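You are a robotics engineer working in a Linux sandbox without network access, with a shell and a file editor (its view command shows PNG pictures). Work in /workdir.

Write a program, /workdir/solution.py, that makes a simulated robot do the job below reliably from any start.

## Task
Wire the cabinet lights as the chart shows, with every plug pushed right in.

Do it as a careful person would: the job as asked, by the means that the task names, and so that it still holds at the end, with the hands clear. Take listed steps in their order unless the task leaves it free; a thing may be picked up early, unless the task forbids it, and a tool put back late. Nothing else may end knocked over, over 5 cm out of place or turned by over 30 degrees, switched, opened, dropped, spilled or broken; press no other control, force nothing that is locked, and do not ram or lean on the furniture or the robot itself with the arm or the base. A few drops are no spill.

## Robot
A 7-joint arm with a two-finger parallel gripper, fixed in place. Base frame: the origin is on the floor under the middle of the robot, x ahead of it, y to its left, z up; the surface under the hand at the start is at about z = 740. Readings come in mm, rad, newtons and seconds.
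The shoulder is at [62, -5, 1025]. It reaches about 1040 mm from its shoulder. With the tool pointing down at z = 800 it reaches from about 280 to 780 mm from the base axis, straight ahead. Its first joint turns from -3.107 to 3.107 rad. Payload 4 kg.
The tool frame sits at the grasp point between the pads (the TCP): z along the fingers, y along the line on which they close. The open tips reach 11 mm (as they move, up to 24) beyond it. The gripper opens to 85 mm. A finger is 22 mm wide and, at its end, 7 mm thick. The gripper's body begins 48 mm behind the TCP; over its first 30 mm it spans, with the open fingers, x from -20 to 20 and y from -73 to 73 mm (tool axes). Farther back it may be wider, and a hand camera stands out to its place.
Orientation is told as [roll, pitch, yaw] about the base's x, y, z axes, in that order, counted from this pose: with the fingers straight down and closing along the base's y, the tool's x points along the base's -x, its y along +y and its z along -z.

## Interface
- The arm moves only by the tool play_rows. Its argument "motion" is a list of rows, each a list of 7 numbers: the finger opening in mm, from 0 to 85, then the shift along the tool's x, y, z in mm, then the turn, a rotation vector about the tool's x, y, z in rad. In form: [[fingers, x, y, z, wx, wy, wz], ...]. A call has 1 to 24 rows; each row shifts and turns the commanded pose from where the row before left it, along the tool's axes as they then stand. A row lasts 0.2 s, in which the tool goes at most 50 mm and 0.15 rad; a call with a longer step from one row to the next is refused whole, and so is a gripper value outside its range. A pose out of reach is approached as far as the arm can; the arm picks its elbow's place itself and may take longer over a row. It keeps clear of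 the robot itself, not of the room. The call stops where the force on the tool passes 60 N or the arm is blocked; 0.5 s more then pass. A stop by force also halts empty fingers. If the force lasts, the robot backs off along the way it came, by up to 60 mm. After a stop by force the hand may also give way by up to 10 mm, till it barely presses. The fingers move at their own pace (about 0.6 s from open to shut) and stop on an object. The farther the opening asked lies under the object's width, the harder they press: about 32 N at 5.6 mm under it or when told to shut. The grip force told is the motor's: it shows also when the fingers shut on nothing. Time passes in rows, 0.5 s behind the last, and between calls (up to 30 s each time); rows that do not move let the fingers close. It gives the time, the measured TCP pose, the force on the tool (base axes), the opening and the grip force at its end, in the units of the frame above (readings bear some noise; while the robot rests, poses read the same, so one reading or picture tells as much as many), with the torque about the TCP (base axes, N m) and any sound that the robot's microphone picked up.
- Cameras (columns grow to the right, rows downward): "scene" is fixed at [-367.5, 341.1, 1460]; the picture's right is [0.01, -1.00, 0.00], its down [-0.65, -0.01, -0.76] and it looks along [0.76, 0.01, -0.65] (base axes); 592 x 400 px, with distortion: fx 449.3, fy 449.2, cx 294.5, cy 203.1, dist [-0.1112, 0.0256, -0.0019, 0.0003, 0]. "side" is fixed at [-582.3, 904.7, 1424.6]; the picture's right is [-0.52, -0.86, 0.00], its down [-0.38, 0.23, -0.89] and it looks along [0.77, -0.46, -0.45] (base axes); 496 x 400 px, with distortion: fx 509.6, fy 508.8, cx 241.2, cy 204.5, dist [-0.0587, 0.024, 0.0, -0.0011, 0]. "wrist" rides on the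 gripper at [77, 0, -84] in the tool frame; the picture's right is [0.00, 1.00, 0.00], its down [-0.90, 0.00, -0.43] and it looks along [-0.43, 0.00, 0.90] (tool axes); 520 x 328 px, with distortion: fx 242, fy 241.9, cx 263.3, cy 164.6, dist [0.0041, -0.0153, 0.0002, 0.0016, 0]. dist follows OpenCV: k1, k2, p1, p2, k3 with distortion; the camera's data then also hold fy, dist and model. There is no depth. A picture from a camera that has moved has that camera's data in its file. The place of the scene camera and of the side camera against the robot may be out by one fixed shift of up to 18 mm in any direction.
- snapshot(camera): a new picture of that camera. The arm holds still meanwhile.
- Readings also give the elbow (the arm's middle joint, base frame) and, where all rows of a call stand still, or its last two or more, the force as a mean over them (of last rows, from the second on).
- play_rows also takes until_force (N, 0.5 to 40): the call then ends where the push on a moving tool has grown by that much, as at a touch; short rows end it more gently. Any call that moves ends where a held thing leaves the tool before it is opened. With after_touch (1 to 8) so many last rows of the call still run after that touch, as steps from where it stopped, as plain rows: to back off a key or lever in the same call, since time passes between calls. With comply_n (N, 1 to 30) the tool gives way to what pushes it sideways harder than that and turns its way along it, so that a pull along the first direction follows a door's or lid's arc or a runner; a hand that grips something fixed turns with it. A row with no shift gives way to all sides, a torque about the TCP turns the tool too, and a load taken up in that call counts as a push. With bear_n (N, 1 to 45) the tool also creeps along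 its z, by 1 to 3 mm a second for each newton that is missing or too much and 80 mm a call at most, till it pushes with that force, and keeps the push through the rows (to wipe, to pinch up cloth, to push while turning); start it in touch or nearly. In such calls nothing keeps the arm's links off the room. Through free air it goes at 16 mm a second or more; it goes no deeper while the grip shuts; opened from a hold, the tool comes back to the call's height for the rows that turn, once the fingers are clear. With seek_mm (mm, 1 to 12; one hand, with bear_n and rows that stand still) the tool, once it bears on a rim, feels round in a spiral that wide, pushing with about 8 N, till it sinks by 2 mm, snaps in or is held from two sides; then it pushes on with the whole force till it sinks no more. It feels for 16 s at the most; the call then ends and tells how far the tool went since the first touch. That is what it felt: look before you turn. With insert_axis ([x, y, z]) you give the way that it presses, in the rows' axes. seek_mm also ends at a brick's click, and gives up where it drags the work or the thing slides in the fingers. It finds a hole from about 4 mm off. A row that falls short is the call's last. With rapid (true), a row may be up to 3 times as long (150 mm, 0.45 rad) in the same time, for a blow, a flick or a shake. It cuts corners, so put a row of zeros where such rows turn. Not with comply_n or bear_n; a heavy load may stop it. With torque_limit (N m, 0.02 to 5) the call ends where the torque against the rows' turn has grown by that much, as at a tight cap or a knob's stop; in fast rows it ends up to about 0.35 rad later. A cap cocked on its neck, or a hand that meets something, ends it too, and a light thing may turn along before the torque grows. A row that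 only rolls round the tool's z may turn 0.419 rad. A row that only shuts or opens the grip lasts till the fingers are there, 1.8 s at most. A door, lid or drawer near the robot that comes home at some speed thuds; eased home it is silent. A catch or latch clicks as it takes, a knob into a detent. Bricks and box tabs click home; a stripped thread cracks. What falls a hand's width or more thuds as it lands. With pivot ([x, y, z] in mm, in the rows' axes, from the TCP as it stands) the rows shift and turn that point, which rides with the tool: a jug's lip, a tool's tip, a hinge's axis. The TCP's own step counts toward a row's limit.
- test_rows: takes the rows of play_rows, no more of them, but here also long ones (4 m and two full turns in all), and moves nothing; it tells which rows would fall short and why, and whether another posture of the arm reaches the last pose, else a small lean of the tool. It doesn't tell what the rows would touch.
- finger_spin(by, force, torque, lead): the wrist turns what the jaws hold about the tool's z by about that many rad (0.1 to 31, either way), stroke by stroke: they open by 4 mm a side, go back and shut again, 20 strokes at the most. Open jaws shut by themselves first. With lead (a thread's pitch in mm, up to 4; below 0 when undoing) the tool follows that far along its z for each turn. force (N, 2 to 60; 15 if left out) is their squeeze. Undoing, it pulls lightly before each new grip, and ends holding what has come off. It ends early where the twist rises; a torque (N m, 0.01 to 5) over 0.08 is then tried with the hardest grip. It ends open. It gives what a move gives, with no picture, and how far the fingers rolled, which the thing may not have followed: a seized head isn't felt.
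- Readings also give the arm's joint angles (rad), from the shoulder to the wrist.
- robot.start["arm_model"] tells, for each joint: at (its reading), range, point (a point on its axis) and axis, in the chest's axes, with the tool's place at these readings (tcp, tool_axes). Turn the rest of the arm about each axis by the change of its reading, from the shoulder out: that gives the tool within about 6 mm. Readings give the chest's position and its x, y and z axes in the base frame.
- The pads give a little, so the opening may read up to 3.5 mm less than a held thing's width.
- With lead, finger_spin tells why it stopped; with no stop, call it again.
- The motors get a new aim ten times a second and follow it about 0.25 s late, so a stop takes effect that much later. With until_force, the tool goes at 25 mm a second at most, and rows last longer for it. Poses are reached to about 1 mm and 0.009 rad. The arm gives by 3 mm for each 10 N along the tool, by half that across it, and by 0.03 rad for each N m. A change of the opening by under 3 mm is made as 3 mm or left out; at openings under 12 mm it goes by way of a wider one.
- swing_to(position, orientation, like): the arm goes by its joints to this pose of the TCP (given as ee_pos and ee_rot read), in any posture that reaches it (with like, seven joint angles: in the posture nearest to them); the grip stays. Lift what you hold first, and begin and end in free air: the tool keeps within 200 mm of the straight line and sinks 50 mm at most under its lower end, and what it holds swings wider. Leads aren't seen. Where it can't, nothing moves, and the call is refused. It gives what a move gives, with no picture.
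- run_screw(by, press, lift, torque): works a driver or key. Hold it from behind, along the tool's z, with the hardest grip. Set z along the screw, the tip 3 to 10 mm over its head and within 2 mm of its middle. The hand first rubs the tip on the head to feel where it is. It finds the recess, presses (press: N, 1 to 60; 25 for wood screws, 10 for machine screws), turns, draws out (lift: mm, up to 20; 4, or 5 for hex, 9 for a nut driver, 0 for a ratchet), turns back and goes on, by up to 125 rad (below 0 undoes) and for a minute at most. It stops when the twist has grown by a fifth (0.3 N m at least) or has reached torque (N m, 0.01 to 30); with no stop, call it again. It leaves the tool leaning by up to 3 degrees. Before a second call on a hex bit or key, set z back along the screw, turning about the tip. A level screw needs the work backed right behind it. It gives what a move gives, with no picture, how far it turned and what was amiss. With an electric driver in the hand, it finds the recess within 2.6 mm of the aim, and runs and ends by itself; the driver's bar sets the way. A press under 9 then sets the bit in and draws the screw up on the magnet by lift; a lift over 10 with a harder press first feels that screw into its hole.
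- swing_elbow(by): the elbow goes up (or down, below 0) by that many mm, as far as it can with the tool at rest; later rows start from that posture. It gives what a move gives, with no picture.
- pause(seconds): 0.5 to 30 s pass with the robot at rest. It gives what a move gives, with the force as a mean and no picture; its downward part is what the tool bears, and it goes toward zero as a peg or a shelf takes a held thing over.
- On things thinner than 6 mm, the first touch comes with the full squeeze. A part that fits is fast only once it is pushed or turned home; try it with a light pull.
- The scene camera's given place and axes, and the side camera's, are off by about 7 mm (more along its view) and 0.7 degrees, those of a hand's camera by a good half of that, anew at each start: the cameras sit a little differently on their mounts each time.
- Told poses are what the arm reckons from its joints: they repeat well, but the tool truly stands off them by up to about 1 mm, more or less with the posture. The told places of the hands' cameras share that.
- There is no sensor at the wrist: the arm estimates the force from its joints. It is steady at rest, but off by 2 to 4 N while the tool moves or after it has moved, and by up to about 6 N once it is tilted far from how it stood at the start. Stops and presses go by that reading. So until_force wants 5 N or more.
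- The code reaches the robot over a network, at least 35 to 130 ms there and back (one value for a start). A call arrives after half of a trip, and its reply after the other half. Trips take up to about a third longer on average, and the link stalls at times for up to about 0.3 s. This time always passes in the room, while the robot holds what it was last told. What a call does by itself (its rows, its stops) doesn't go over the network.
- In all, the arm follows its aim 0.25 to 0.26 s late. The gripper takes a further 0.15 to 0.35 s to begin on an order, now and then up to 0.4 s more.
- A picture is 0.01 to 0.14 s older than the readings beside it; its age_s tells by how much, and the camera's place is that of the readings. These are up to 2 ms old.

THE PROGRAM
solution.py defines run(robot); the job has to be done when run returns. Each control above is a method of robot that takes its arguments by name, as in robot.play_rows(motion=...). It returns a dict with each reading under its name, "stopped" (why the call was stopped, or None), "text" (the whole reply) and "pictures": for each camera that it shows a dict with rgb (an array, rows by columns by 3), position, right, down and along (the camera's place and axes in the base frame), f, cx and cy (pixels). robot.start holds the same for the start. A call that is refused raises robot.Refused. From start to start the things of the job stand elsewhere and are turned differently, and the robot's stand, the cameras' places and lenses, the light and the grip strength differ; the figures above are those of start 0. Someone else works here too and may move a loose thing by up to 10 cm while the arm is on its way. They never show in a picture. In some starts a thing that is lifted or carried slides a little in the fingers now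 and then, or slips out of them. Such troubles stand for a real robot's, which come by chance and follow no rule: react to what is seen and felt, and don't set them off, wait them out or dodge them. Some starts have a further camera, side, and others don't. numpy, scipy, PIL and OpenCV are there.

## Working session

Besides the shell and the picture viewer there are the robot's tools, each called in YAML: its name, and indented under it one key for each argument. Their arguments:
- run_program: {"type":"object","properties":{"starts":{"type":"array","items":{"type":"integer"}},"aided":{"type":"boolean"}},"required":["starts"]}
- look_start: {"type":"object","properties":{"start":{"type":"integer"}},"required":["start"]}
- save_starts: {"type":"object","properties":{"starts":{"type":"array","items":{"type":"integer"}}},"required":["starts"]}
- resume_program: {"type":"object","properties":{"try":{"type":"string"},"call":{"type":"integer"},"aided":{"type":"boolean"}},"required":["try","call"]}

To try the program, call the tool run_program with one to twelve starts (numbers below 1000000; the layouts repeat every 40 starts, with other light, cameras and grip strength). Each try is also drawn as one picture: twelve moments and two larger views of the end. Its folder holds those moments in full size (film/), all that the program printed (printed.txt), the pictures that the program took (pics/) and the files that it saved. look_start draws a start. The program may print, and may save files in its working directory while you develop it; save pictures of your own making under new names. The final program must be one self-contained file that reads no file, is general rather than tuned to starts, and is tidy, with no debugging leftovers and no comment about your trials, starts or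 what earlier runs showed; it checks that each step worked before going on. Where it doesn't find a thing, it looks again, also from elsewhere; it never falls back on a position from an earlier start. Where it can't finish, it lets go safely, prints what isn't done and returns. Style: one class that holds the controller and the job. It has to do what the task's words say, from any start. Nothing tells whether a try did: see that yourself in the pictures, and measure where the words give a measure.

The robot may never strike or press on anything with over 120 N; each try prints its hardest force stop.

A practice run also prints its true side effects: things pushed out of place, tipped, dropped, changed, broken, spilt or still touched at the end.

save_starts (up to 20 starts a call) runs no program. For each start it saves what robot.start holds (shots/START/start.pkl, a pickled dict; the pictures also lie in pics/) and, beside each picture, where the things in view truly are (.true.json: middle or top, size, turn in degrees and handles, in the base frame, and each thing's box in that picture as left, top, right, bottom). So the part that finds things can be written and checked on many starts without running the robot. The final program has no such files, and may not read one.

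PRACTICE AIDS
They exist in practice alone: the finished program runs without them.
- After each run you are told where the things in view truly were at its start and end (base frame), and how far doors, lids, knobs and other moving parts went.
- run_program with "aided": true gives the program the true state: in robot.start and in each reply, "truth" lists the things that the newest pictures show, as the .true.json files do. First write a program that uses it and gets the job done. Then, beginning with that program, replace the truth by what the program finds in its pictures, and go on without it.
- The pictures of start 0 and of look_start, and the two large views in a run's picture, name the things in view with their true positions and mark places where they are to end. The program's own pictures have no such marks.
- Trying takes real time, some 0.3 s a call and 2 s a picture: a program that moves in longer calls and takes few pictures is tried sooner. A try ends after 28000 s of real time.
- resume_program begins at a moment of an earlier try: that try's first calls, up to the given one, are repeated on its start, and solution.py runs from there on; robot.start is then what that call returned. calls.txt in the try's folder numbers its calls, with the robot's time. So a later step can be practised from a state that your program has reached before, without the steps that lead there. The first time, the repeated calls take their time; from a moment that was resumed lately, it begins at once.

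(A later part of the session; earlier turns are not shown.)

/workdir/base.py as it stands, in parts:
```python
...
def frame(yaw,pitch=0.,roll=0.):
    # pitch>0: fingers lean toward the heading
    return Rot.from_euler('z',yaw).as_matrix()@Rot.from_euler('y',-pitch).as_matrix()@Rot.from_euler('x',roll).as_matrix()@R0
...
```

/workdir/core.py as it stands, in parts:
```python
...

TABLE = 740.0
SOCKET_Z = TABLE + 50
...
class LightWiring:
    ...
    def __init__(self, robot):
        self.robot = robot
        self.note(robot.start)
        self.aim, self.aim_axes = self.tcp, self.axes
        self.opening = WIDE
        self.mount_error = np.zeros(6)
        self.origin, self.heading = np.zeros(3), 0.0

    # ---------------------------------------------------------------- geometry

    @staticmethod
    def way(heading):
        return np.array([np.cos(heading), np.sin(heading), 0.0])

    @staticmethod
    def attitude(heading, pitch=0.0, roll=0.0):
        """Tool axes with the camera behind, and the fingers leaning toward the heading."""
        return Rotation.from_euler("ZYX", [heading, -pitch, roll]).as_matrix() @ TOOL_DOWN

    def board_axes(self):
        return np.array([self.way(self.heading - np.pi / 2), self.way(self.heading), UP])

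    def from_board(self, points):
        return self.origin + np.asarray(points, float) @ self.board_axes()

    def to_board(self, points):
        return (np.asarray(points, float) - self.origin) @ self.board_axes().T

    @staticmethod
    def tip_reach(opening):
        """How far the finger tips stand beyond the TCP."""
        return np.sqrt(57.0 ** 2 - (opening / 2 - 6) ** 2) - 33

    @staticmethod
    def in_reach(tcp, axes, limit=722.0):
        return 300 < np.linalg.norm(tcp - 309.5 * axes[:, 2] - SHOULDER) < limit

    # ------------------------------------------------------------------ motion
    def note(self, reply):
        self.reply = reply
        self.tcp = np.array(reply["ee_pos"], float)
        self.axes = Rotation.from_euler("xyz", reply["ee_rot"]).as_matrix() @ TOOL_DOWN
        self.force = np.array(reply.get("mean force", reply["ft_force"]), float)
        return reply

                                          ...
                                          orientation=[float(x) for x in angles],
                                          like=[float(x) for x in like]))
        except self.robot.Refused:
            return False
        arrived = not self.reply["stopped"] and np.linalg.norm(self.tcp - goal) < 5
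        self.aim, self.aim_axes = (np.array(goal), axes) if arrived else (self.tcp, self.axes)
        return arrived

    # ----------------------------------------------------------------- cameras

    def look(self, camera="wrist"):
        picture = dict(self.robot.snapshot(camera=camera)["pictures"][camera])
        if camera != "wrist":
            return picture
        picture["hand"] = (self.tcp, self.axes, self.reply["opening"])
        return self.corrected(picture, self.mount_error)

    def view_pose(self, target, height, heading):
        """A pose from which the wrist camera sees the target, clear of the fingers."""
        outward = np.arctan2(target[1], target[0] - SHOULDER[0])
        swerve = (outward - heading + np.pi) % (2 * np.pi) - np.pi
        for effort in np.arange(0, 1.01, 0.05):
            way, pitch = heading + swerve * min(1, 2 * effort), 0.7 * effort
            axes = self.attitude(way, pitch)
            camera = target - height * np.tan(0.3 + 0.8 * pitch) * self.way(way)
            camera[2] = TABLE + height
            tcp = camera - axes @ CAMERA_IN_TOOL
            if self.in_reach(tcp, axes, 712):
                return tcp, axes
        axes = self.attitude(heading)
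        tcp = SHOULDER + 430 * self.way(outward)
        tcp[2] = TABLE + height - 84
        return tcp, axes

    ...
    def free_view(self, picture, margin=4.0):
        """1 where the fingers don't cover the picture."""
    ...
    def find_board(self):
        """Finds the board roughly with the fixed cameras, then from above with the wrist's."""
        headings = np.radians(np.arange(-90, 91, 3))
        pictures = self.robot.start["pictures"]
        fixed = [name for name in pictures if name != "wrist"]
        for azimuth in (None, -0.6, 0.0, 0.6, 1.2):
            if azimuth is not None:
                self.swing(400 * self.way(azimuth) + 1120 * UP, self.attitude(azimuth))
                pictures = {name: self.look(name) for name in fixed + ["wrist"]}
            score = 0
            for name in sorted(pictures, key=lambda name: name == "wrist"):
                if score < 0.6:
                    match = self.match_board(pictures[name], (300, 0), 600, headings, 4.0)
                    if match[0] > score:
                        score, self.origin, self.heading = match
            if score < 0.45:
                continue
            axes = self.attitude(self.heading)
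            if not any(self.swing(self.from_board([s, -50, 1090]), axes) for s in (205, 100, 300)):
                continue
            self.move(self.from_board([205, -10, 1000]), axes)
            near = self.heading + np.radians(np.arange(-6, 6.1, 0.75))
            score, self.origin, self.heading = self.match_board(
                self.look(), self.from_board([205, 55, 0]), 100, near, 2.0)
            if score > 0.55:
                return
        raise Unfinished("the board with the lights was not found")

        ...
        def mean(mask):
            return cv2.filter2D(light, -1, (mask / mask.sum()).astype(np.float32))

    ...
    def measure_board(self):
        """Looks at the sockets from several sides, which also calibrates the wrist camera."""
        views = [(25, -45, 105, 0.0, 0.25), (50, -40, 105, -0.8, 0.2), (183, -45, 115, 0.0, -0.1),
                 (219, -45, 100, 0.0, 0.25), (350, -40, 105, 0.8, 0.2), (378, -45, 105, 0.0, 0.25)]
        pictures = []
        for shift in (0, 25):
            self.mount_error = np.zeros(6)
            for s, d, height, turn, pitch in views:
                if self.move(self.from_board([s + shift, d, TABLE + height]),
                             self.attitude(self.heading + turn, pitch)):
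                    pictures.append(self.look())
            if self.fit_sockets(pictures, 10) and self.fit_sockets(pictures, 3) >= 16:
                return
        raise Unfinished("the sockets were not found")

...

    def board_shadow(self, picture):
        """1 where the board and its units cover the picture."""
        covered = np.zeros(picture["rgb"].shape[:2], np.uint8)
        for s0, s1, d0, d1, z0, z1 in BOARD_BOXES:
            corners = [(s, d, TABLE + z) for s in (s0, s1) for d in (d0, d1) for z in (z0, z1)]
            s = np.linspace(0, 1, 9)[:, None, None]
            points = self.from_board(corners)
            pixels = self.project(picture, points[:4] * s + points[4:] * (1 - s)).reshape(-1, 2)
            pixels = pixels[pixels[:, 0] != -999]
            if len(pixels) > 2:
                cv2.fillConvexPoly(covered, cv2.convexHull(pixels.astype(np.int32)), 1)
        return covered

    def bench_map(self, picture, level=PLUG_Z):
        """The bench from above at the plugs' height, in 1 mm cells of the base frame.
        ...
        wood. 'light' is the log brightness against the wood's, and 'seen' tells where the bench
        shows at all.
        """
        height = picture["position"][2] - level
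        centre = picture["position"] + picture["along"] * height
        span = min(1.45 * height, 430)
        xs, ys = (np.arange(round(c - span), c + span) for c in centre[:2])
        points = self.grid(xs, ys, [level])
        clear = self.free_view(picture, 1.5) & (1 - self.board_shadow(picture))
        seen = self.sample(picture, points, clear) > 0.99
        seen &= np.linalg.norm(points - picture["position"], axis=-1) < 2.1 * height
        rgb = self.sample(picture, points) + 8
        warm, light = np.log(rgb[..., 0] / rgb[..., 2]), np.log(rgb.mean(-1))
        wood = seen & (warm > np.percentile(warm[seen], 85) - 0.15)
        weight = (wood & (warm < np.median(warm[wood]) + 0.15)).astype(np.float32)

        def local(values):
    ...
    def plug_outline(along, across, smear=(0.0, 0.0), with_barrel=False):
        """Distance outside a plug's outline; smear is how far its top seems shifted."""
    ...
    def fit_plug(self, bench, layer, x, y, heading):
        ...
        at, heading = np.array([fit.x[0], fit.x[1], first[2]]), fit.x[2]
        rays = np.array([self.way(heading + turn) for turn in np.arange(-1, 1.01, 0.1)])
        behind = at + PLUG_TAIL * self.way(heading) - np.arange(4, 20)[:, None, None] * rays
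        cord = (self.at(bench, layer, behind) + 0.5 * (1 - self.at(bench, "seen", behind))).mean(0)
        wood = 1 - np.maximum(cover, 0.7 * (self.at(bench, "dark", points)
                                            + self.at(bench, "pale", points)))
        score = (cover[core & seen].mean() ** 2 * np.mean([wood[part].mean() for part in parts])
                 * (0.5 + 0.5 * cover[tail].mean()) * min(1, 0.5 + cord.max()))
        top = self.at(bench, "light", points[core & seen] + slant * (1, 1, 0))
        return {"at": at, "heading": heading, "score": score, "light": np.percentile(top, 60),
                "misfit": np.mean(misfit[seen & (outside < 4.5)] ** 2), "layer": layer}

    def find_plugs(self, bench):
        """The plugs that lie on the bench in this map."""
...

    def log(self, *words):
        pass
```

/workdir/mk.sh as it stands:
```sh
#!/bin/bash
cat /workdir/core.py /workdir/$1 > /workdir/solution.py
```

View /workdir/tmp/a.png

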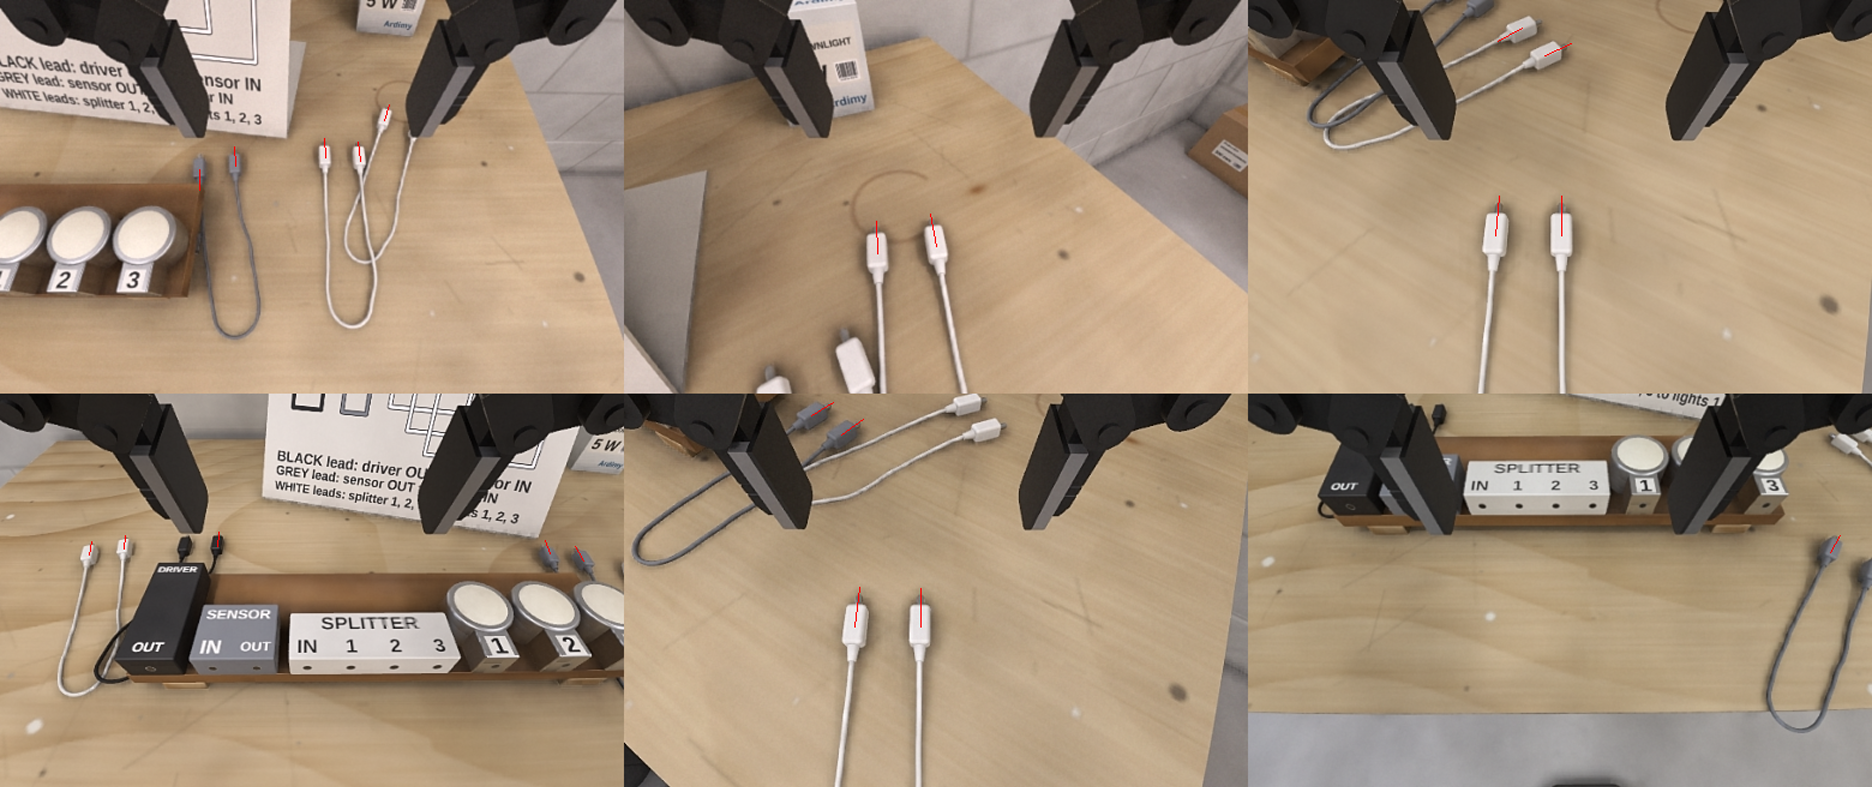

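```bash
cd /workdir && cp core.py tmp/core_v1.py && python3 - <<'EOF'
s=open('/workdir/core.py').read()
# ---------- header
a=s.index('TABLE = 740.0'); b=s.index('    # ---------------------------------------------------------------- geometry')
s=s[:a]+'''CHART = [("black", "driver OUT", "sensor IN"), ("grey", "sensor OUT", "splitter IN"),
         ("white", "splitter 1", "light 1"), ("white", "splitter 2", "light 2"),
         ("white", "splitter 3", "light 3")]
SOCKETS = {"driver OUT": 0, "sensor IN": 51, "sensor OUT": 87, "splitter IN": 129,
           "splitter 1": 165, "splitter 2": 201, "splitter 3": 237,
           "light 1": 286, "light 2": 347, "light 3": 408}
TABLE = 740.0
PLUG_Z, SOCKET_Z, UNIT_TOP = TABLE + 7, TABLE + 49.5, TABLE + 64
# The board, the driver, the sensor and splitter, the lights: s, d and height over the bench.
BOARD_BOXES = [(-29, 441, -1, 121, 17, 37), (-24, 24, -1, 111, 36, 65), (35, 252, -1, 56, 36, 65),
               (257, 437, -1, 84, 36, 65)]
# Places (s, d) from which the bench round the board is searched.
SEARCH_SPOTS = [(-90, 130), (560, 130), (200, -70), (520, -50), (-110, -50), (740, 90),
                (100, 180), (340, 180), (-260, 60)]
STRIP = -85.0  # d of the free strip in front of the board, where plugs are laid down
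# Along a plug, from its middle: the barrel's tip, the body's two ends, the end of the sleeve.
PLUG_TIP, PLUG_FRONT, PLUG_BACK, PLUG_TAIL = 24.0, 15.0, -13.0, -24.0
PLUG_WIDTH, GRIP_BACK, LEAD_LENGTH = 14.0, 4.0, 405.0
PLUG_SCORE, WHITE_FROM = 0.62, 0.26

UP = np.array([0.0, 0.0, 1.0])
TOOL_DOWN = np.diag([-1.0, 1.0, -1.0])
CAMERA_IN_TOOL = np.array([77.0, 0.0, -84.0])
SHOULDER = np.array([60.0, 0.0, 1025.0])
WIDE, TIPS, TRAVEL_Z = 85.0, 24.0, TABLE + 120
TOUCH, PUSH = 10.0, 40.0


class LightWiring:
    """The controller and the job."""

    class Mishap(Exception):
        """A step went wrong, and another try may do."""

    class Unfinished(Exception):
        """A part of the job can't be done."""

    def __init__(self, robot):
        self.robot = robot
        self.note(robot.start)
        self.aim, self.lean = self.tcp, np.zeros(3)
        self.lean = self.measured_lean()
        self.opening = WIDE
        self.mount_error = np.zeros(6)
        self.origin, self.heading = np.zeros(3), 0.0
        self.spots = list(SEARCH_SPOTS)
        self.benches = []  # the latest maps of the bench, newest first
        self.loose = []  # the plugs last seen lying on the bench
        self.awkward = []  # places where a grip has failed
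        self.plugged = set()
        self.held = None  # the grip on what is in the fingers
        self.free_end = None  # where the other plug of a half wired lead should lie

'''+s[b:]
s=s.replace('raise Unfinished','raise self.Unfinished')
s=s.replace('''    @staticmethod
    def attitude(heading, pitch=0.0, roll=0.0):
        """Tool axes with the camera behind, and the fingers leaning toward the heading."""
        return Rotation.from_euler("ZYX", [heading, -pitch, roll]).as_matrix() @ TOOL_DOWN
''','''    @staticmethod
    def wrapped(angle):
        return (angle + np.pi) % (2 * np.pi) - np.pi

    @staticmethod
    def outward(point):
        return np.arctan2(point[1], point[0] - SHOULDER[0])

    @staticmethod
    def attitude(lean):
        """Tool axes for a lean (heading, pitch, roll).

        The camera is behind, and the pitch points the fingers toward the heading.
        """
        return Rotation.from_euler("ZYX", [lean[0], -lean[1], lean[2]]).as_matrix() @ TOOL_DOWN
''')
s=s.replace('''    def in_reach(tcp, axes, limit=722.0):
        return 300 < np.linalg.norm(tcp - 309.5 * axes[:, 2] - SHOULDER) < limit
''','''    def in_reach(tcp, axes):
        return 300 < np.linalg.norm(tcp - 309.5 * axes[:, 2] - SHOULDER) < 714
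''')
# ---------- motion
a=s.index('    @staticmethod\n    def rows_between'); b=s.index('    # ----------------------------------------------------------------- cameras')
s=s[:a]+'''    def measured_lean(self):
        heading, pitch, roll = Rotation.from_matrix(self.axes @ TOOL_DOWN).as_euler("ZYX")
        return np.array([self.lean[0] + self.wrapped(heading - self.lean[0]), -pitch, roll])

    def wrist_turn(self, point, heading):
        """About where joint 7 stands with the flipped wrist at that point and heading."""
        return self.wrapped(heading - self.outward(point) - 0.6)

    def rows_to(self, goal, lean, step):
        """Rows along a straight line, turning the way on which joint 7 has room."""
        turn = lean - self.lean
        rough = (self.wrist_turn(goal, lean[0]) - self.wrist_turn(self.aim, self.lean[0])
                 + self.wrapped(self.outward(goal) - self.outward(self.aim)))
        turn[0] = rough + self.wrapped(turn[0] - rough)
        n = int(max(np.linalg.norm(goal - self.aim) / step, abs(turn).sum() / 0.14)) + 1
        poses = [(self.aim + t * (goal - self.aim), self.lean + t * turn)
                 for t in np.linspace(0, 1, n + 1)]
        rows = []
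        for (start, before), (end, after) in zip(poses, poses[1:]):
            axes = self.attitude(before)
            spin = Rotation.from_matrix(axes.T @ self.attitude(after)).as_rotvec()
            rows.append([float(x) for x in (self.opening, *(axes.T @ (end - start)), *spin)])
        return rows, poses[1:]

    def move(self, goal, lean=None, opening=None, step=40.0, **options):
        """Goes straight to a pose; tells whether the tool got there."""
        lean = self.lean if lean is None else np.array(lean, float)
        self.opening = self.opening if opening is None else opening
        rows, poses = self.rows_to(np.array(goal, float), lean, step)
        for first in range(0, len(rows), 24):
            reply = self.note(self.robot.play_rows(motion=rows[first:first + 24], **options))
            self.aim, self.lean = poses[first:first + 24][-1]
            off, turned = self.tcp - self.aim, self.measured_lean() - self.lean
            pressing = np.linalg.norm(self.force) > 8
            if reply["stopped"] or (not pressing and (np.linalg.norm(off) > 8
                                                      or abs(turned).max() > 0.06)):
                self.aim, self.lean = self.tcp, self.measured_lean()
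                return False
            if not pressing:
                self.aim, self.lean = self.aim + 0.4 * off, self.lean + 0.4 * turned
        return True

    def swing(self, goal, lean):
        """Goes by the joints to a posture with the wrist flipped, where joint 7 has room."""
        azimuth = np.arctan2(goal[1], goal[0])
        like = [azimuth - 0.3, 0.6, -0.45, 1.3, 0.35 - np.pi, -1.3, 0.0]
        angles = Rotation.from_matrix(self.attitude(lean) @ TOOL_DOWN).as_euler("xyz")
        try:
            self.note(self.robot.swing_to(position=[float(x) for x in goal],
                                          orientation=[float(x) for x in angles],
                                          like=[float(x) for x in like]))
        except self.robot.Refused:
            return False
        self.aim, self.lean = self.tcp, self.measured_lean()
        return not self.reply["stopped"] and np.linalg.norm(self.tcp - goal) < 5

    def rise(self, z=TRAVEL_Z):
        if self.aim[2] < z - 5:
            self.move([*self.aim[:2], z], step=25)

    def travel(self, goal, lean, opening):
        """Takes the empty hand to a pose, over the top of the board."""
        self.rise()
        above = np.array([*goal[:2], max(goal[2], TRAVEL_Z)])
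        for _ in range(2):
            if self.move(above, lean, opening) and self.reply["joint angles"][5] < 0:
                return goal[2] >= TRAVEL_Z or self.move(goal, lean, step=25)
            self.log("posture", self.reply["joint angles"], self.reply["stopped"], (self.tcp - above).round())
            self.move([*(0.85 * self.aim[:2]), TABLE + 330])
            rest = self.from_board([205, -50, TABLE + 350])
            self.swing(rest, (self.outward(rest), 0, 0))
        return False

'''+s[b:]
a=s.index('    def view_pose('); b=s.index('    @staticmethod\n    def corrected')
s=s[:a]+'''    def view_pose(self, target, height, heading):
        """A pose from which the wrist camera sees the target, clear of the fingers."""
        swerve = self.wrapped(self.outward(target) - heading)
        for effort in np.arange(0, 1.01, 0.05):
            lean = (heading + swerve * min(1, 2 * effort), 0.7 * effort, 0)
            camera = target - height * np.tan(0.3 + 0.8 * lean[1]) * self.way(lean[0])
            camera[2] = TABLE + height
            tcp = camera - self.attitude(lean) @ CAMERA_IN_TOOL
            if self.in_reach(tcp, self.attitude(lean)):
                return tcp, lean
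        tcp = SHOULDER + 430 * self.way(self.outward(target))
        tcp[2] = TABLE + height - 84
        return tcp, (self.outward(target), 0, 0)

'''+s[b:]
s=s.replace("self.swing(400 * self.way(azimuth) + 1120 * UP, self.attitude(azimuth))","self.swing(400 * self.way(azimuth) + 1120 * UP, (azimuth, 0, 0))")
s=s.replace('''            axes = self.attitude(self.heading)
            if not any(self.swing(self.from_board([s, -50, 1090]), axes) for s in (205, 100, 300)):
                continue
            self.move(self.from_board([205, -10, 1000]), axes)''','''            lean = (self.heading, 0, 0)
            if not any(self.swing(self.from_board([s, -50, 1090]), lean) for s in (205, 100, 300)):
                continue
            self.move(self.from_board([205, -10, 1000]), lean, WIDE)''')
s=s.replace("self.attitude(self.heading + turn, pitch)):","(self.heading + turn, pitch, 0)):")
s=s.replace('''    def board_shadow(self, picture):
        """1 where the board and its units cover the picture."""''','''    def obstacles(self):
        """Boxes round the board, its units and the plugs that are in."""
        return BOARD_BOXES + [(SOCKETS[name] - 8, SOCKETS[name] + 8, -41, 0, 41, 58)
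                              for name in self.plugged]

    def shadow(self, picture, boxes):
        """1 where these boxes cover the picture."""''').replace("z0, z1 in BOARD_BOXES:","z0, z1 in boxes:")
s=s.replace("        clear = self.free_view(picture, 1.5) & (1 - self.board_shadow(picture))",
"        boxes = self.obstacles() if level == PLUG_Z else BOARD_BOXES\n        clear = self.free_view(picture, 1.5) & (1 - self.shadow(picture, boxes))")
s=s.replace('''        top = self.at(bench, "light", points[core & seen] + slant * (1, 1, 0))
        return {"at": at, "heading": heading, "score": score, "light": np.percentile(top, 60),
                "misfit": np.mean(misfit[seen & (outside < 4.5)] ** 2), "layer": layer}''','''        light = np.percentile(self.at(bench, "light", points[core & seen] + slant * (1, 1, 0)), 60)
        return {"at": at, "heading": heading, "score": score, "light": light,
                "misfit": np.mean(misfit[seen & (outside < 4.5)] ** 2),
                "colour": "black" if layer == "dark" else "white" if light > WHITE_FROM else "grey"}''')
b=s.index('    def log(')
s=s[:b]+'''    def find_cords(self, bench, colour):
        """Straight stretches of cord of a colour with free bench on both sides."""
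        layer = "dark" if colour == "black" else "pale"
        cover, taken = bench[layer], bench["dark"] + bench["pale"] + 1 - bench["seen"]
        y, x = np.mgrid[-22:23, -22:23]
        headings, responses = np.radians(np.arange(0, 180, 10)), []
        for heading in headings:
            along = abs(x * np.cos(heading) + y * np.sin(heading))
            across = abs(y * np.cos(heading) - x * np.sin(heading))
            cord, sides = (along < 13) & (across < 1.2), (along < 13) & (across > 5) & (across < 17)
            responses.append(cv2.filter2D(cover, -1, (cord / cord.sum()).astype(np.float32))
                             - 3 * cv2.filter2D(taken, -1, (sides / sides.sum()).astype(np.float32)))
        best, which = np.max(responses, 0), np.argmax(responses, 0)
        rows, columns = np.nonzero((best > 0.55) & (best == cv2.dilate(best, np.ones((13, 13)))))
        cords = []
        for row, column in zip(rows, columns):
            at, heading = np.r_[bench["corner"] + (column, row), PLUG_Z], headings[which[row, column]]
            at += (at - bench["camera"]) * 5 / (bench["camera"][2] - PLUG_Z)
            light = bench["light"][row - 1:row + 2, column - 1:column + 2].mean()
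            if layer == "dark" or (light > 0.7 * WHITE_FROM) == (colour == "white"):
                cords.append({"at": at, "heading": heading, "score": min(best[row, column], 1)})
        return cords

    def survey(self):
        """Maps the bench under the hand; gives the plugs that lie there."""
        bench = self.bench_map(self.look())
        plugs = self.find_plugs(bench)
        for plug in self.loose[:]:
            ends = plug["at"] + np.outer([-28, 0, 24], self.way(plug["heading"]))
            if (self.at(bench, "seen", ends).min() > 0.99
                    or any(np.linalg.norm(plug["at"] - new["at"]) < 14 for new in plugs)):
                self.loose = [other for other in self.loose if other is not plug]
        self.loose += plugs
        self.benches = [bench] + self.benches[:7]
        self.log("survey", self.to_board(self.tcp).round(), [(p["colour"][0], *self.to_board(p["at"])[:2].round().tolist(), round(float(np.degrees(self.wrapped(p["heading"] - self.heading)))), round(float(p["score"]), 2)) for p in plugs])
        return plugs

    def survey_at(self, target, height):
        self.travel(*self.view_pose(np.array(target), height, self.heading), WIDE)
        return self.survey()

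    def clutter(self, points):
        """How much of these points is taken up, by the newest map that shows each."""
        taken = np.full(points.shape[:-1], 0.1)
        for bench in self.benches[::-1]:
            seen = self.at(bench, "seen", points) > 0.99
            taken[seen] = (self.at(bench, "dark", points) + self.at(bench, "pale", points))[seen]
        return taken.mean()

    # -------------------------------------------------------- choosing a grip

    def hand_points(self, opening):
        """Points on the outside of the fingers and the camera, in the tool frame."""
        heights = np.r_[0:48:3.5, 50:111:6]
        knots = [0, 7, 42, 47, 55, 65, 75, 90, 110]
        deep = np.interp(heights, knots, [11, 11, 12, 14, 14, 20, 20, 20, 20])
        wide = np.interp(heights, knots, np.array([7, 13.5, 13.5, 26, 29, 37, 46, 63, 73])
                         + opening * np.array([0.5, 0.5, 0.5, 0.5, 0.6, 0.5, 0.37, 0, 0]))
        points = [(a * x, b * y, TIPS - h) for h, x, y in zip(heights, deep, wide)
                  for a in (-1, 0, 1) for b in np.linspace(-1, 1, 9)]
        points += [(x, y, TIPS - 106) for x in (65, 85, 105) for y in range(-45, 46, 15)]
        return np.array(points)

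    def clearance(self, points, plugs):
        """The least distance of points from the board and from plugs, coming from above."""
        def distance(local, low, high):
            return np.linalg.norm(np.maximum(np.maximum(low - local, local - high), 0), axis=1).min()

        local = self.to_board(points)
        gaps = [distance(local, np.array([s0, d0, 0]), np.array([s1, d1, TABLE + top]))
                for s0, s1, d0, d1, _, top in self.obstacles()]
        for plug in plugs:
            axes = np.array([self.way(plug["heading"]), self.way(plug["heading"] + np.pi / 2), UP])
            gaps.append(2 + distance((points - plug["at"]) @ axes.T, np.array([-19, -7, -99]),
                                     np.array([21, 7, 7])))
        return min(gaps)

    def plan_grip(self, thing):
        """The most upright grip on a plug or a stretch of cord that is clear and in reach."""
        at, is_plug = thing["at"], "colour" in thing
        heading = thing["heading"]
        if not is_plug and np.cos(heading - self.outward(at)) < 0:
            heading += np.pi
        way, across = self.way(heading), self.way(heading + np.pi / 2)
        others = [plug for plug in self.loose if np.linalg.norm(plug["at"] - at) > 12]
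        if abs(self.wrist_turn(at, heading)) > 2.6 or (
                is_plug and self.clearance(at + np.outer([PLUG_TIP, -28], way), []) < 1):
            return None
        leans = sorted(((pitch, roll) for pitch in np.arange(-0.3, 0.61, 0.1).round(1)
                        for roll in (0, -0.1, 0.1, -0.2, 0.2, -0.3, 0.3)),
                       key=lambda lean: abs(lean[0]) + 3.5 * abs(lean[1]) + 0.3 * (lean[0] < 0))
        for pitch, roll in leans:
            lean = np.array([heading, pitch, roll])
            axes = self.attitude(lean)
            for opening in (30, 23) if is_plug else (16,):
                sunk = 11 * abs(np.sin(pitch)) + (opening / 2 + 7) * abs(np.sin(roll))
                tips = at - is_plug * GRIP_BACK * way
                tips[2] = TABLE + (max(3, 1.5 + sunk) if is_plug else 0.5 + sunk)
                tcp = tips - TIPS * axes[:, 2]
                if not (self.in_reach(tcp, axes) and self.in_reach(tcp + 95 * UP, axes)):
                    break
                gap = self.clearance(tcp + self.hand_points(opening) @ axes.T, others)
                if gap < 4:
                    continue
                ready = is_plug and roll == 0 and 0 <= pitch <= 0.3
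                under = np.array([tips + a * way + b * across for a in range(-12, 13, 2)
                                  for b in (-20, -17, -14, -11, 11, 14, 17, 20)])
                cost = (abs(pitch) + 3.5 * abs(roll) + (not ready) + 2 * (1 - thing["score"])
                        + 2 / gap + 0.2 * (opening == 23) + 3 * self.clutter(under)
                        + 2 * sum(np.linalg.norm(place - at) < 20 for place in self.awkward))
                return {"thing": thing, "tcp": tcp, "lean": lean, "opening": opening,
                        "ready": ready, "cost": cost, "gap": gap}
        return None

    def best_grip(self, things):
        return min(filter(None, map(self.plan_grip, things)), key=lambda grip: grip["cost"],
                   default=None)

    def cord_grip(self, colour):
        """A grip on a loose lead's cord in the newest map, best a little behind a plug."""
        loops_end = max([SOCKETS[name] + 90 for name in self.plugged], default=-np.inf)
        plugs = [plug["at"] for plug in self.loose if plug["colour"] == colour]
        grips = []
        for cord in self.find_cords(self.benches[0], colour):
            s, d, _ = self.to_board(cord["at"])
            apart = min([np.linalg.norm(cord["at"] - at) for at in plugs], default=200)
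            if apart > 45 and (colour != "white" or d > 0 or not 60 < s < loops_end):
                grip = self.plan_grip(cord)
                if grip:
                    grips.append(dict(grip, cost=grip["cost"] + apart / 150))
        return min(grips, key=lambda grip: grip["cost"], default=None)

    # ---------------------------------------------------------- taking a lead

    def grasp(self, grip):
        """Goes down on a plug or cord and shuts the fingers on it."""
        thing = grip["thing"]
        self.awkward.append(thing["at"])
        self.log("grasp", thing.get("colour"), self.to_board(thing["at"]).round(), grip["lean"].round(2), grip["opening"], round(grip["gap"], 1), round(float(grip["cost"]), 2))
        if not (self.move(grip["tcp"] + 68 * UP, grip["lean"], grip["opening"], step=15)
                and self.move(grip["tcp"] + 68 * UP, grip["lean"])):
            raise self.Mishap("the hand didn't get over the lead")
        self.move(grip["tcp"], grip["lean"], step=5, until_force=TOUCH)
        if self.tcp[2] > grip["tcp"][2] + 3.5:
            raise self.Mishap("the fingers met something on the way down")
        self.shut(grip, thing["at"])
        self.awkward.pop()
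        self.loose = [plug for plug in self.loose if plug is not thing]

    def shut(self, grip, at):
        """Shuts the fingers and notes where the thing lies in them."""
        self.move(self.aim, opening=0)
        self.held = dict(grip, offset=self.axes.T @ (at - self.tcp), width=self.reply["opening"])
        least, most = (12, 15.6) if "colour" in grip["thing"] else (1, 5)
        self.log("shut", self.reply["opening"], self.held["offset"].round(1), self.force.round(1))
        if not least < self.reply["opening"] < most:
            self.held = None
            raise self.Mishap("the fingers didn't shut on the lead as expected")

    def take(self, grip, colour):
        """Looks again from just above, and takes the plug or cord as it then lies."""
        thing = grip["thing"]
        self.awkward.append(thing["at"])
        if not self.travel(grip["tcp"] + 75 * UP, grip["lean"], 56):
            raise self.Mishap("the lead is out of reach")
        things = [plug for plug in self.survey() if plug["colour"] == colour]
        if "colour" not in thing:
            things = self.find_cords(self.benches[0], colour)
        self.awkward.pop()
        grip = self.best_grip([new for new in things if np.linalg.norm(new["at"] - thing["at"]) < 20
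                               and abs(np.sin(new["heading"] - thing["heading"])) < 0.4])
        if grip is None:
            self.awkward.append(thing["at"])
            raise self.Mishap("the lead doesn't lie as it was seen")
        self.grasp(grip)

    def take_lead(self, colour):
        """Searches for a loose lead of a colour, and takes it by a plug or else by its cord."""
        def of_colour():
            return [plug for plug in self.loose if plug["colour"] == colour]

        known = self.best_grip(of_colour())
        hints = [self.to_board(known["thing"]["at"])[:2]] if known else []
        for spot in hints + self.spots[:]:
            if not hints or spot is not hints[0]:
                self.spots.append(self.spots.pop(0))
            self.survey_at(self.from_board([*spot, TABLE]), 300)
            grip = self.best_grip(of_colour())
            for plug in of_colour():
                if grip is None or grip["cost"] > 3:
                    self.survey_at(plug["at"] + 25 * self.way(self.heading), 220)
                    grip = self.best_grip(of_colour())
            for plug in of_colour():
                if grip is None or grip["cost"] > 3:
                    self.survey_at(plug["at"] - 70 * self.way(plug["heading"]), 260)
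                    grip = self.cord_grip(colour) or grip
            if grip:
                return self.take(grip, colour)
        for spot in self.spots:
            self.survey_at(self.from_board([*spot, TABLE]), 260)
            grip = self.cord_grip(colour)
            if grip:
                return self.take(grip, colour)
        raise self.Unfinished(f"no {colour} lead that can be taken was found")

    def take_free_end(self, colour):
        """Takes the other plug of the half wired lead, if it lies plainly where expected."""
        if self.free_end is None:
            return False
        strangers = [plug["at"] for plug in self.loose]
        for shift in (0, 70, -70):
            self.survey_at(self.free_end + shift * self.board_axes()[0], 260)
            plugs = [plug for plug in self.loose if plug["colour"] == colour and (
                colour != "white" or (
                    np.linalg.norm(plug["at"] - self.free_end) < 110
                    and all(np.linalg.norm(plug["at"] - at) > 8 for at in strangers)))]
            if plugs:
                grip = self.best_grip(plugs)
                if len(plugs) > 1 or grip is None or not grip["ready"] or grip["cost"] > 3:
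                    return False
                self.take(grip, colour)
                return True
        return False

    # --------------------------------------------------------------- carrying

    def carry(self, goal, lean=None, step=25.0, **options):
        """Moves with a lead in the fingers."""
        arrived = self.move(goal, lean, step=step, **options)
        if self.reply["opening"] < 0.6 * self.held["width"]:
            self.held, self.free_end = None, self.from_board([*self.to_board(self.tcp)[:2], PLUG_Z])
            raise self.Mishap("the lead slipped out of the fingers")
        if not arrived:
            raise self.Mishap(f"the lead couldn't be carried on ({self.reply['stopped']})")

    def hanging_pose(self, point):
        """A pose in which the held lead hangs with its free end at a point, if in reach."""
        heading = self.outward(point)
        for pitch in np.arange(0, 0.91, 0.05):
            lean = np.array([heading, pitch, 0])
            tips = point + (55 - 35 * pitch) * self.way(heading) + LEAD_LENGTH * UP
            tcp = tips - 20 * self.attitude(lean)[:, 2]
            if self.in_reach(tcp, self.attitude(lean)):
                break
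        return tcp, lean

    def free_spot(self, socket):
        """The clearest place in the strip to the right of a socket, for a plug to lie in."""
        y, x = np.mgrid[-50:51:2, -50:51:2]
        patch = np.stack([x, y, 0 * x], -1)[np.hypot(x, y) < 50]
        loops_end = max([SOCKETS[name] + 110 for name in self.plugged], default=0)

        def cost(spot):
            point = self.from_board(spot)
            near = sum(np.linalg.norm(plug["at"] - point) < 130 for plug in self.loose)
            return (10 * self.clutter(point + patch) + 0.5 * near + abs(spot[1] - STRIP) / 200
                    + abs(spot[0] - SOCKETS[socket] - 240) / 500 + max(0, loops_end - spot[0]) / 100)

        return self.from_board(min(([SOCKETS[socket] + along, STRIP + d, PLUG_Z]
                                    for along in range(140, 301, 20) for d in (0, 15)), key=cost))

    def lay_out(self, socket):
        """Lifts the held lead clear and brings it to a socket, laying its free end in the open."""
        s, d, _ = self.to_board(self.tcp)
        if d > -20:
            s, d = np.clip(s, 520, 600) if s > 205 else np.clip(s, -160, -100), -20
        self.carry(self.aim + 95 * UP, until_force=TOUCH)
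        self.carry(*self.hanging_pose(self.from_board([s, max(d, STRIP), TABLE + 55])),
                   until_force=TOUCH)
        self.free_end = self.free_spot(socket)
        self.log("spot", self.to_board(self.free_end).round())
        self.carry(*self.hanging_pose(self.free_end + 48 * UP), step=20)
        self.carry(*self.hanging_pose(self.free_end + 5 * UP), step=5)
        self.carry(self.from_board([SOCKETS[socket], -75, TABLE + 105]),
                   (self.heading, np.clip(self.held["lean"][1], 0, 0.3), 0))

    def put_down(self):
        """Lays what is held on the bench in front of the board, and takes the hand clear."""
        if self.held is not None:
            s, d, _ = self.to_board(self.tcp)
            if -80 < s < 500 or d < STRIP:
                d = STRIP
            self.rise()
            lean = (self.heading, np.clip(self.lean[1], 0, 0.4), 0)
            self.move(self.from_board([s, d, TRAVEL_Z]), lean, step=10, until_force=TOUCH)
            self.move([*self.aim[:2], TABLE + 36], step=10, until_force=TOUCH)
            if self.plugged:
                self.free_end = np.array([*self.tcp[:2], PLUG_Z])
            self.held = None
        self.move(self.aim, opening=max(self.opening, 24))
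        self.rise()

    # ---------------------------------------------------------------- plugging

    def socket_pose(self, socket, d, lift=0.0):
        """The pose that has the held plug's middle at d on the socket's axis."""
        lean = (self.heading, self.held["lean"][1], 0)
        offset = self.held["offset"] * (1, 0, 1)
        return self.from_board([SOCKETS[socket], d, SOCKET_Z + lift]) - self.attitude(lean) @ offset, lean

    def push(self, socket, lift=0.0):
        """Pushes the held plug in; tells whether it snapped, and how far out it seems to be."""
        self.move(*self.socket_pose(socket, 26, lift), step=2.6, until_force=PUSH)
        out = -PLUG_FRONT - self.to_board(self.tcp + self.axes @ self.held["offset"])[1]
        self.log("push", socket, lift, self.reply.get("heard"), round(out, 1), (self.to_board(self.tcp + self.axes @ self.held["offset"]) - (SOCKETS[socket], 0, SOCKET_Z)).round(1), (self.board_axes() @ self.force).round(), self.reply["opening"], np.round(self.reply["joint angles"], 1))
        return "snap" in str(self.reply.get("heard")), out

    def let_go(self):
        self.held = None
        self.move(self.aim, opening=24)
        self.move(self.aim + 35 * UP, step=12)

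    def insert(self, socket):
        """Brings the held plug to a socket and pushes it home."""
        self.carry(*self.socket_pose(socket, -60, 45))
        for lift in (0, 3.5, -3.5):
            self.carry(*self.socket_pose(socket, -35, lift), step=12)
            snapped, out = self.push(socket, lift)
            if snapped or out < 6:
                self.let_go()
                if not snapped and not self.make_sure(socket):
                    self.free_end = self.from_board([SOCKETS[socket], -50, PLUG_Z])
                    raise self.Mishap("the plug didn't stay in")
                self.plugged.add(socket)
                return
            self.carry(*self.socket_pose(socket, -35, lift), step=6)
        raise self.Mishap("the plug didn't find the socket")

    def plug_gap(self, bench, socket):
        """How far a socket's plug stands out from home; None if there is no plug."""
        layer = "dark" if socket in CHART[0] else "pale"
        d, across = np.mgrid[-52:-4:0.5, -13:13.1:0.5]
        points = self.from_board(np.stack([SOCKETS[socket] + across, d, 0 * d + SOCKET_Z], -1))
        cover, seen = self.at(bench, layer, points), self.at(bench, "seen", points) > 0.99
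        sight = self.board_axes() @ (points[48, 26] - bench["camera"])
        smear = 7 * sight[1::-1] / -sight[2]
        gaps, misfits = np.arange(-3, 10, 0.25), []
        for gap in gaps:
            outside = self.plug_outline(d + PLUG_FRONT + gap, across, smear)
            misfits.append(np.mean((1 / (1 + np.exp(outside / 0.6)) - cover)[seen] ** 2))
        body = seen & (d > -26) & (abs(across) < 5)
        self.log("gap", socket, gaps[np.argmin(misfits)], round(min(misfits), 3), round(float(cover[body].mean()), 2), body.sum())
        return gaps[np.argmin(misfits)] if body.sum() > 100 and cover[body].mean() > 0.7 else None

    def view_sockets(self, s):
        self.travel(self.from_board([s, 10, TABLE + 135]), (self.heading, 0, 0), WIDE)
        return self.bench_map(self.look(), SOCKET_Z)

    def grip_in_socket(self, socket, gap=0.0):
        """Takes hold of a plug that is in a socket."""
        lean = np.array([self.heading, 0, 0])
        at = self.from_board([SOCKETS[socket], -PLUG_FRONT - gap, SOCKET_Z])
        tcp = at - GRIP_BACK * self.way(self.heading) + (TIPS - 4) * UP
        if not (self.travel(tcp + 45 * UP, lean, 24)
                and self.move(tcp, lean, step=5, until_force=TOUCH)):
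            raise self.Mishap("the fingers didn't get round the plug")
        self.shut({"thing": {"colour": None}, "lean": lean, "ready": True}, at)

    def make_sure(self, socket):
        """Looks at a socket's plug, and presses it home if it stands out. False if none is in."""
        for _ in range(3):
            gap = self.plug_gap(self.view_sockets(SOCKETS[socket]), socket)
            if gap is None:
                return False
            if gap < 1.8:
                return True
            self.grip_in_socket(socket, gap)
            snapped, out = self.push(socket)
            self.let_go()
            if snapped or out > gap - 0.7:
                return True
        return True

    def unplug(self, socket):
        """Pulls a plug out of its socket and keeps it in the fingers."""
        self.grip_in_socket(socket)
        self.plugged.discard(socket)
        self.carry(*self.socket_pose(socket, -65), step=4)

    # ------------------------------------------------------------------ the job

    def connect(self, colour, first, second):
        """Wires one lead between two sockets, trying again after a mishap."""
        self.free_end, self.awkward = None, []
        for _ in range(14):
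            taken = self.plugged & {first, second}
            if len(taken) == 2:
                return
            try:
                if taken == {first} and self.take_free_end(colour):
                    self.carry(self.aim + 70 * UP, until_force=TOUCH)
                    self.insert(second)
                    continue
                if taken:
                    self.unplug(*taken)
                else:
                    self.take_lead(colour)
                self.lay_out(first)
                if self.held["ready"]:
                    self.insert(first)
                else:
                    self.put_down()
                    self.survey_at(self.from_board([SOCKETS[first] + 220, STRIP, TABLE]), 300)
            except self.Mishap as mishap:
                print(f"{colour} lead: {mishap}")
                self.put_down()
        if not {first, second} <= self.plugged:
            raise self.Unfinished(f"the {colour} lead couldn't be plugged in")

    def inspect(self):
        """Looks along the row of plugs, and sees to those that don't look home."""
        names = list(SOCKETS)
        for group in (names[:3], names[3:7], names[7:]):
            bench = self.view_sockets(np.mean([SOCKETS[name] for name in group]))
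            for name in self.plugged & set(group):
                gap = self.plug_gap(bench, name)
                if (gap is None or gap >= 1.8) and not self.make_sure(name):
                    self.plugged.discard(name)

    def work(self):
        try:
            self.find_board()
            self.measure_board()
            for _ in range(3):
                for line in CHART:
                    self.connect(*line)
                self.inspect()
                if len(self.plugged) == len(SOCKETS):
                    break
        except (self.Unfinished, self.Mishap, self.robot.Refused) as trouble:
            print(f"Stopped: {trouble}")
            self.put_down()
        self.rise(TABLE + 220)
        for colour, first, second in CHART:
            if not {first, second} <= self.plugged:
                print(f"Not done: {colour} lead from {first} to {second}")

    def log(self, *words):
        pass
'''
open('/workdir/core.py','w').write(s)
EOF
cat > t_job.py <<'EOF'

import pickle, time
np.set_printoptions(suppress=True, linewidth=200, legacy='1.25')
def run(robot):
    J=LightWiring(robot); out=open('log.txt','w'); pics=[]
    def log(*w):
        print(f"{J.reply['time_s']:.0f}",*w,file=out,flush=True)
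        if w[0]=='push' and 'snap' not in str(w[3]) or w[0]=='posture': print(*w[:6])
    J.log=log
    look=J.look
    def look2(camera='wrist'):
        p=look(camera); pics.append(dict(p,plugged=set(J.plugged),t=J.reply['time_s'])); log('pic',len(pics)-1); return p
    J.look=look2
    put=J.put_down
    def put2():
        log('put_down',J.to_board(J.tcp).round(),J.held is not None,J.reply['stopped'],J.reply.get('heard'),J.reply['opening'],J.force.round()); put()
    J.put_down=put2
    push=J.push
    def push2(socket,lift=0.):
        if lift==0: J.look()
        return push(socket,lift)
    J.push=push2
    try: J.work()
    finally: pickle.dump(dict(origin=J.origin,heading=J.heading,mount=J.mount_error,pics=pics),open('survey.pkl','wb'))
    print('plugged',len(J.plugged),'pics',len(pics))
EOF
python3 -c "import numpy; print(numpy.__version__)"; ./mk.sh t_job.py; python3 -c "import solution"
```

```text
2.3.5
```

run_program:
  starts: [0]

```text
start 0: the program ran to its end; ended at 761 s after 288 calls; force stops 0; side effects: none; picture: runs/016_start0/film.png
truly, at the start (base frame, mm): black light lead middle [165.0, 384.0, 743.0]; black light plug middle [187.0, 499.0, 747.0], turned -22.0 degrees; black light plug middle [228.0, 482.0, 747.0], turned -22.0 degrees; grey light lead middle [638.0, 120.0, 743.0]; grey light plug middle [708.0, 213.0, 747.0], turned -48.0 degrees; grey light plug middle [737.0, 180.0, 747.0], turned -48.0 degrees; white light lead middle [185.0, 526.0, 743.0]; white light plug middle [264.0, 583.0, 747.0], turned -38.0 degrees; white light plug middle [299.0, 557.0, 747.0], turned -38.0 degrees; white light lead middle [638.0, 8.0, 743.0]; white light plug middle [700.0, 106.0, 747.0], turned -43.0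 degrees; white light plug middle [732.0, 76.0, 747.0], turned -43.0 degrees; white light lead middle [777.0, -72.0, 743.0]; white light plug middle [827.0, 33.0, 747.0], turned -37.0 degrees; white light plug middle [863.0, 6.0, 747.0], turned -37.0 degrees; wiring chart middle [557.0, 614.0, 873.0], turned -46.0 degrees
truly, at the end (base frame, mm): black light lead middle [202.0, 278.0, 752.0]; black light plug middle [230.0, 421.0, 789.0], turned -45.0 degrees; black light plug middle [349.0, 206.0, 747.0], turned -99.0 degrees; grey light lead middle [638.0, 120.0, 743.0]; grey light plug middle [708.0, 213.0, 747.0], turned -48.0 degrees; grey light plug middle [737.0, 180.0, 747.0], turned -48.0 degrees; white light lead middle [187.0, 523.0, 743.0]; white light plug middle [264.0, 583.0, 747.0], turned -38.0 degrees; white light plug middle [303.0, 559.0, 747.0], turned -41.0 degrees; white light lead middle [638.0, 8.0, 743.0]; white light plug middle [700.0, 106.0, 747.0], turned -43.0 degrees; white light plug middle [732.0, 76.0, 747.0], turned -43.0 degrees; white light lead middle [777.0, -72.0, 743.0]; white light plug middle [827.0, 33.0, 747.0], turned -37.0 degrees; white light plug middle [863.0, 6.0, 747.0], turned -37.0 degrees; wiring chart middle [557.0, 614.0, 873.0], turned -46.0 degrees
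Stopped: the black lead couldn't be plugged in
Not done: black lead from driver OUT to sensor IN
Not done: grey lead from sensor OUT to splitter IN
Not done: white lead from splitter 1 to light 1
Not done: white lead from splitter 2 to light 2
Not done: white lead from splitter 3 to light 3
plugged 1 pics 37
```

```bash
cd /workdir; cut -c1-230 $(ls -d runs/*_start0 | tail -1)/log.txt | grep -v " pic "
```

```text
30 fit 22 [0.14 0.36 0.52] [240.597 431.082   0.784  -1.854   1.133   3.878  -0.001  -0.004   0.008]
30 fit 22 [0.14 0.36 0.52] [240.598 431.079   0.784  -1.853   1.124   3.879  -0.001  -0.004   0.008]
36 survey [-88. 115. 959.] [('w', -47.0, 130.0, 7, 0.99), ('w', -90.0, 124.0, 7, 0.99), ('b', -43.0, 28.0, 21, 0.9)]
39 survey [-44.  62. 876.] [('w', -47.0, 130.0, 8, 0.99), ('w', -91.0, 125.0, 8, 0.99), ('b', -43.0, 28.0, 23, 0.9), ('b', -84.0, 10.0, 24, 0.82)]
42 survey [-82.   7. 842.] [('b', -43.0, 27.0, 23, 0.93), ('b', -85.0, 10.0, 23, 0.92)]
42 grasp black [-85.  10. 747.] [7.47 0.   0.  ] 30 5.7 0.75
50 shut 13.9 [-3.6 -1.9 20.3] [-1.   1.7  2.8]
69 spot [240. -85. 747.]
87 push driver OUT 0 snap -2.2 [  1.9 -12.8  -1.2] [-0. -1.  0.] 13.9 [ 0.7  0.8 -0.8  1.7 -2.4 -0.9 -1. ]
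93 survey [240. -89. 916.] [('b', 225.0, -90.0, -51, 0.96)]
100 shut 13.9 [-3.5  0.4 20.2] [-0.7  1.3 -1.3]
121 spot [300. -85. 747.]
139 push driver OUT 0 snap -0.8 [ -0.2 -14.2  -0.6] [ 1. -1. -0.] 13.9 [ 0.7  0.8 -0.8  1.7 -2.5 -0.9 -1. ]
144 survey [300. -88. 915.] [('b', 257.0, -86.0, -55, 0.95)]
154 shut 13.9 [-4.1  0.1 19.4] [0.4 1.7 0.6]
175 spot [160. -85. 747.]
190 push driver OUT 0 snap -1.1 [ -0.2 -13.9  -0.6] [-1. -1. -0.] 13.9 [ 0.7  0.8 -0.8  1.7 -2.5 -0.9 -1. ]
195 survey [160. -89. 915.] [('b', 124.0, -90.0, -38, 0.93)]
203 shut 13.9 [-3.2  0.  19.5] [-0.3  1.4  1.1]
224 spot [260. -85. 747.]
241 push driver OUT 0 snap -0.7 [ -0.1 -14.3  -0.4] [ 0. -1.  0.] 13.9 [ 0.7  0.8 -0.8  1.7 -2.5 -0.9 -1. ]
246 survey [261. -89. 916.] [('b', 217.0, -87.0, -49, 0.94)]
255 shut 13.9 [-3.9 -0.1 19.4] [0.3 0.6 0.7]
276 spot [300. -85. 747.]
294 push driver OUT 0 snap -1.6 [ -0.  -13.4  -0.6] [-1. -0.  1.] 13.9 [ 0.7  0.8 -0.8  1.7 -2.5 -0.9 -1. ]
299 survey [300. -89. 916.] [('b', 256.0, -83.0, -56, 0.93)]
307 shut 13.9 [-3.7 -0.1 19.7] [-1.   0.7  0.9]
328 spot [180. -70. 747.]
344 push driver OUT 0 snap -1.1 [ -0.  -13.9  -0.5] [ 0. -1. -0.] 13.9 [ 0.7  0.8 -0.8  1.7 -2.5 -0.9 -1. ]
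348 survey [180. -73. 916.] [('b', 142.0, -77.0, -36, 0.92)]
356 shut 13.9 [-4.   0.  19.5] [0.3 0.  1.6]
377 spot [280. -85. 747.]
394 push driver OUT 0 snap -0.9 [ -0.1 -14.1  -0.5] [-0. -1.  1.] 13.9 [ 0.7  0.8 -0.8  1.7 -2.5 -0.9 -1. ]
399 survey [280. -89. 916.] [('b', 237.0, -84.0, -52, 0.95)]
406 shut 13.9 [-3.6  0.1 20.1] [ 0.5  0.7 -0.2]
427 spot [300. -85. 747.]
445 push driver OUT 0 snap -1.1 [ -0.1 -13.9  -0.7] [-0. -0. -0.] 13.9 [ 0.7  0.8 -0.8  1.7 -2.5 -0.9 -1. ]
451 survey [301. -90. 915.] [('b', 302.0, -77.0, -69, 0.95)]
460 shut 13.9 [-3.3  0.1 19.9] [1.  0.5 1.2]
481 spot [140. -85. 747.]
496 push driver OUT 0 snap -1.0 [  0.1 -14.   -0.4] [ 2. -1.  0.] 13.9 [ 0.7  0.8 -0.8  1.7 -2.5 -0.9 -1. ]
501 survey [140. -89. 916.] [('b', 105.0, -90.0, -35, 0.98)]
510 shut 13.9 [-4.2 -0.  19.9] [ 0.  -0.7  0.7]
531 spot [240. -85. 747.]
547 push driver OUT 0 snap -1.4 [ -0.  -13.6  -0.7] [-1. -1.  0.] 13.9 [ 0.7  0.8 -0.8  1.7 -2.5 -0.9 -1. ]
552 survey [240. -89. 916.] [('b', 198.0, -83.0, -46, 0.95)]
561 shut 13.9 [-3.6 -0.1 19.6] [-0.1  1.1  0. ]
583 spot [280. -85. 747.]
600 push driver OUT 0 snap -0.8 [  0.2 -14.2  -0.3] [-1. -2.  0.] 13.9 [ 0.7  0.8 -0.8  1.7 -2.5 -0.9 -1. ]
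605 survey [280. -89. 915.] [('b', 239.0, -84.0, -52, 0.95)]
613 shut 13.9 [-3.2 -0.  20. ] [-0.5  0.7  0.6]
634 spot [300. -85. 747.]
652 push driver OUT 0 snap -1.4 [ -0.  -13.6  -0.6] [-0. -1.  0.] 13.9 [ 0.7  0.8 -0.8  1.7 -2.5 -0.9 -1. ]
658 survey [300. -89. 916.] [('b', 257.0, -81.0, -57, 0.96)]
666 shut 13.9 [-3.7  0.3 19.9] [-0.6  0.8 -0.1]
688 spot [180. -70. 747.]
704 push driver OUT 0 snap -0.7 [ -0.4 -14.3  -0.3] [ 0. -3.  1.] 13.9 [ 0.7  0.8 -0.8  1.7 -2.5 -0.9 -1. ]
708 survey [181. -73. 916.] [('b', 142.0, -74.0, -35, 0.94)]
717 shut 13.9 [-3.5  0.2 20.5] [-0.4  2.3  0.9]
738 spot [280. -85. 747.]
755 push driver OUT 0 snap -1.1 [ -0.3 -13.9  -0.8] [ 1. -3.  4.] 13.9 [ 0.7  0.8 -0.8  1.7 -2.5 -0.9 -1. ]
758 put_down [ -0. -16. 844.] False None None 24.1 [-0.  0. -2.]
```

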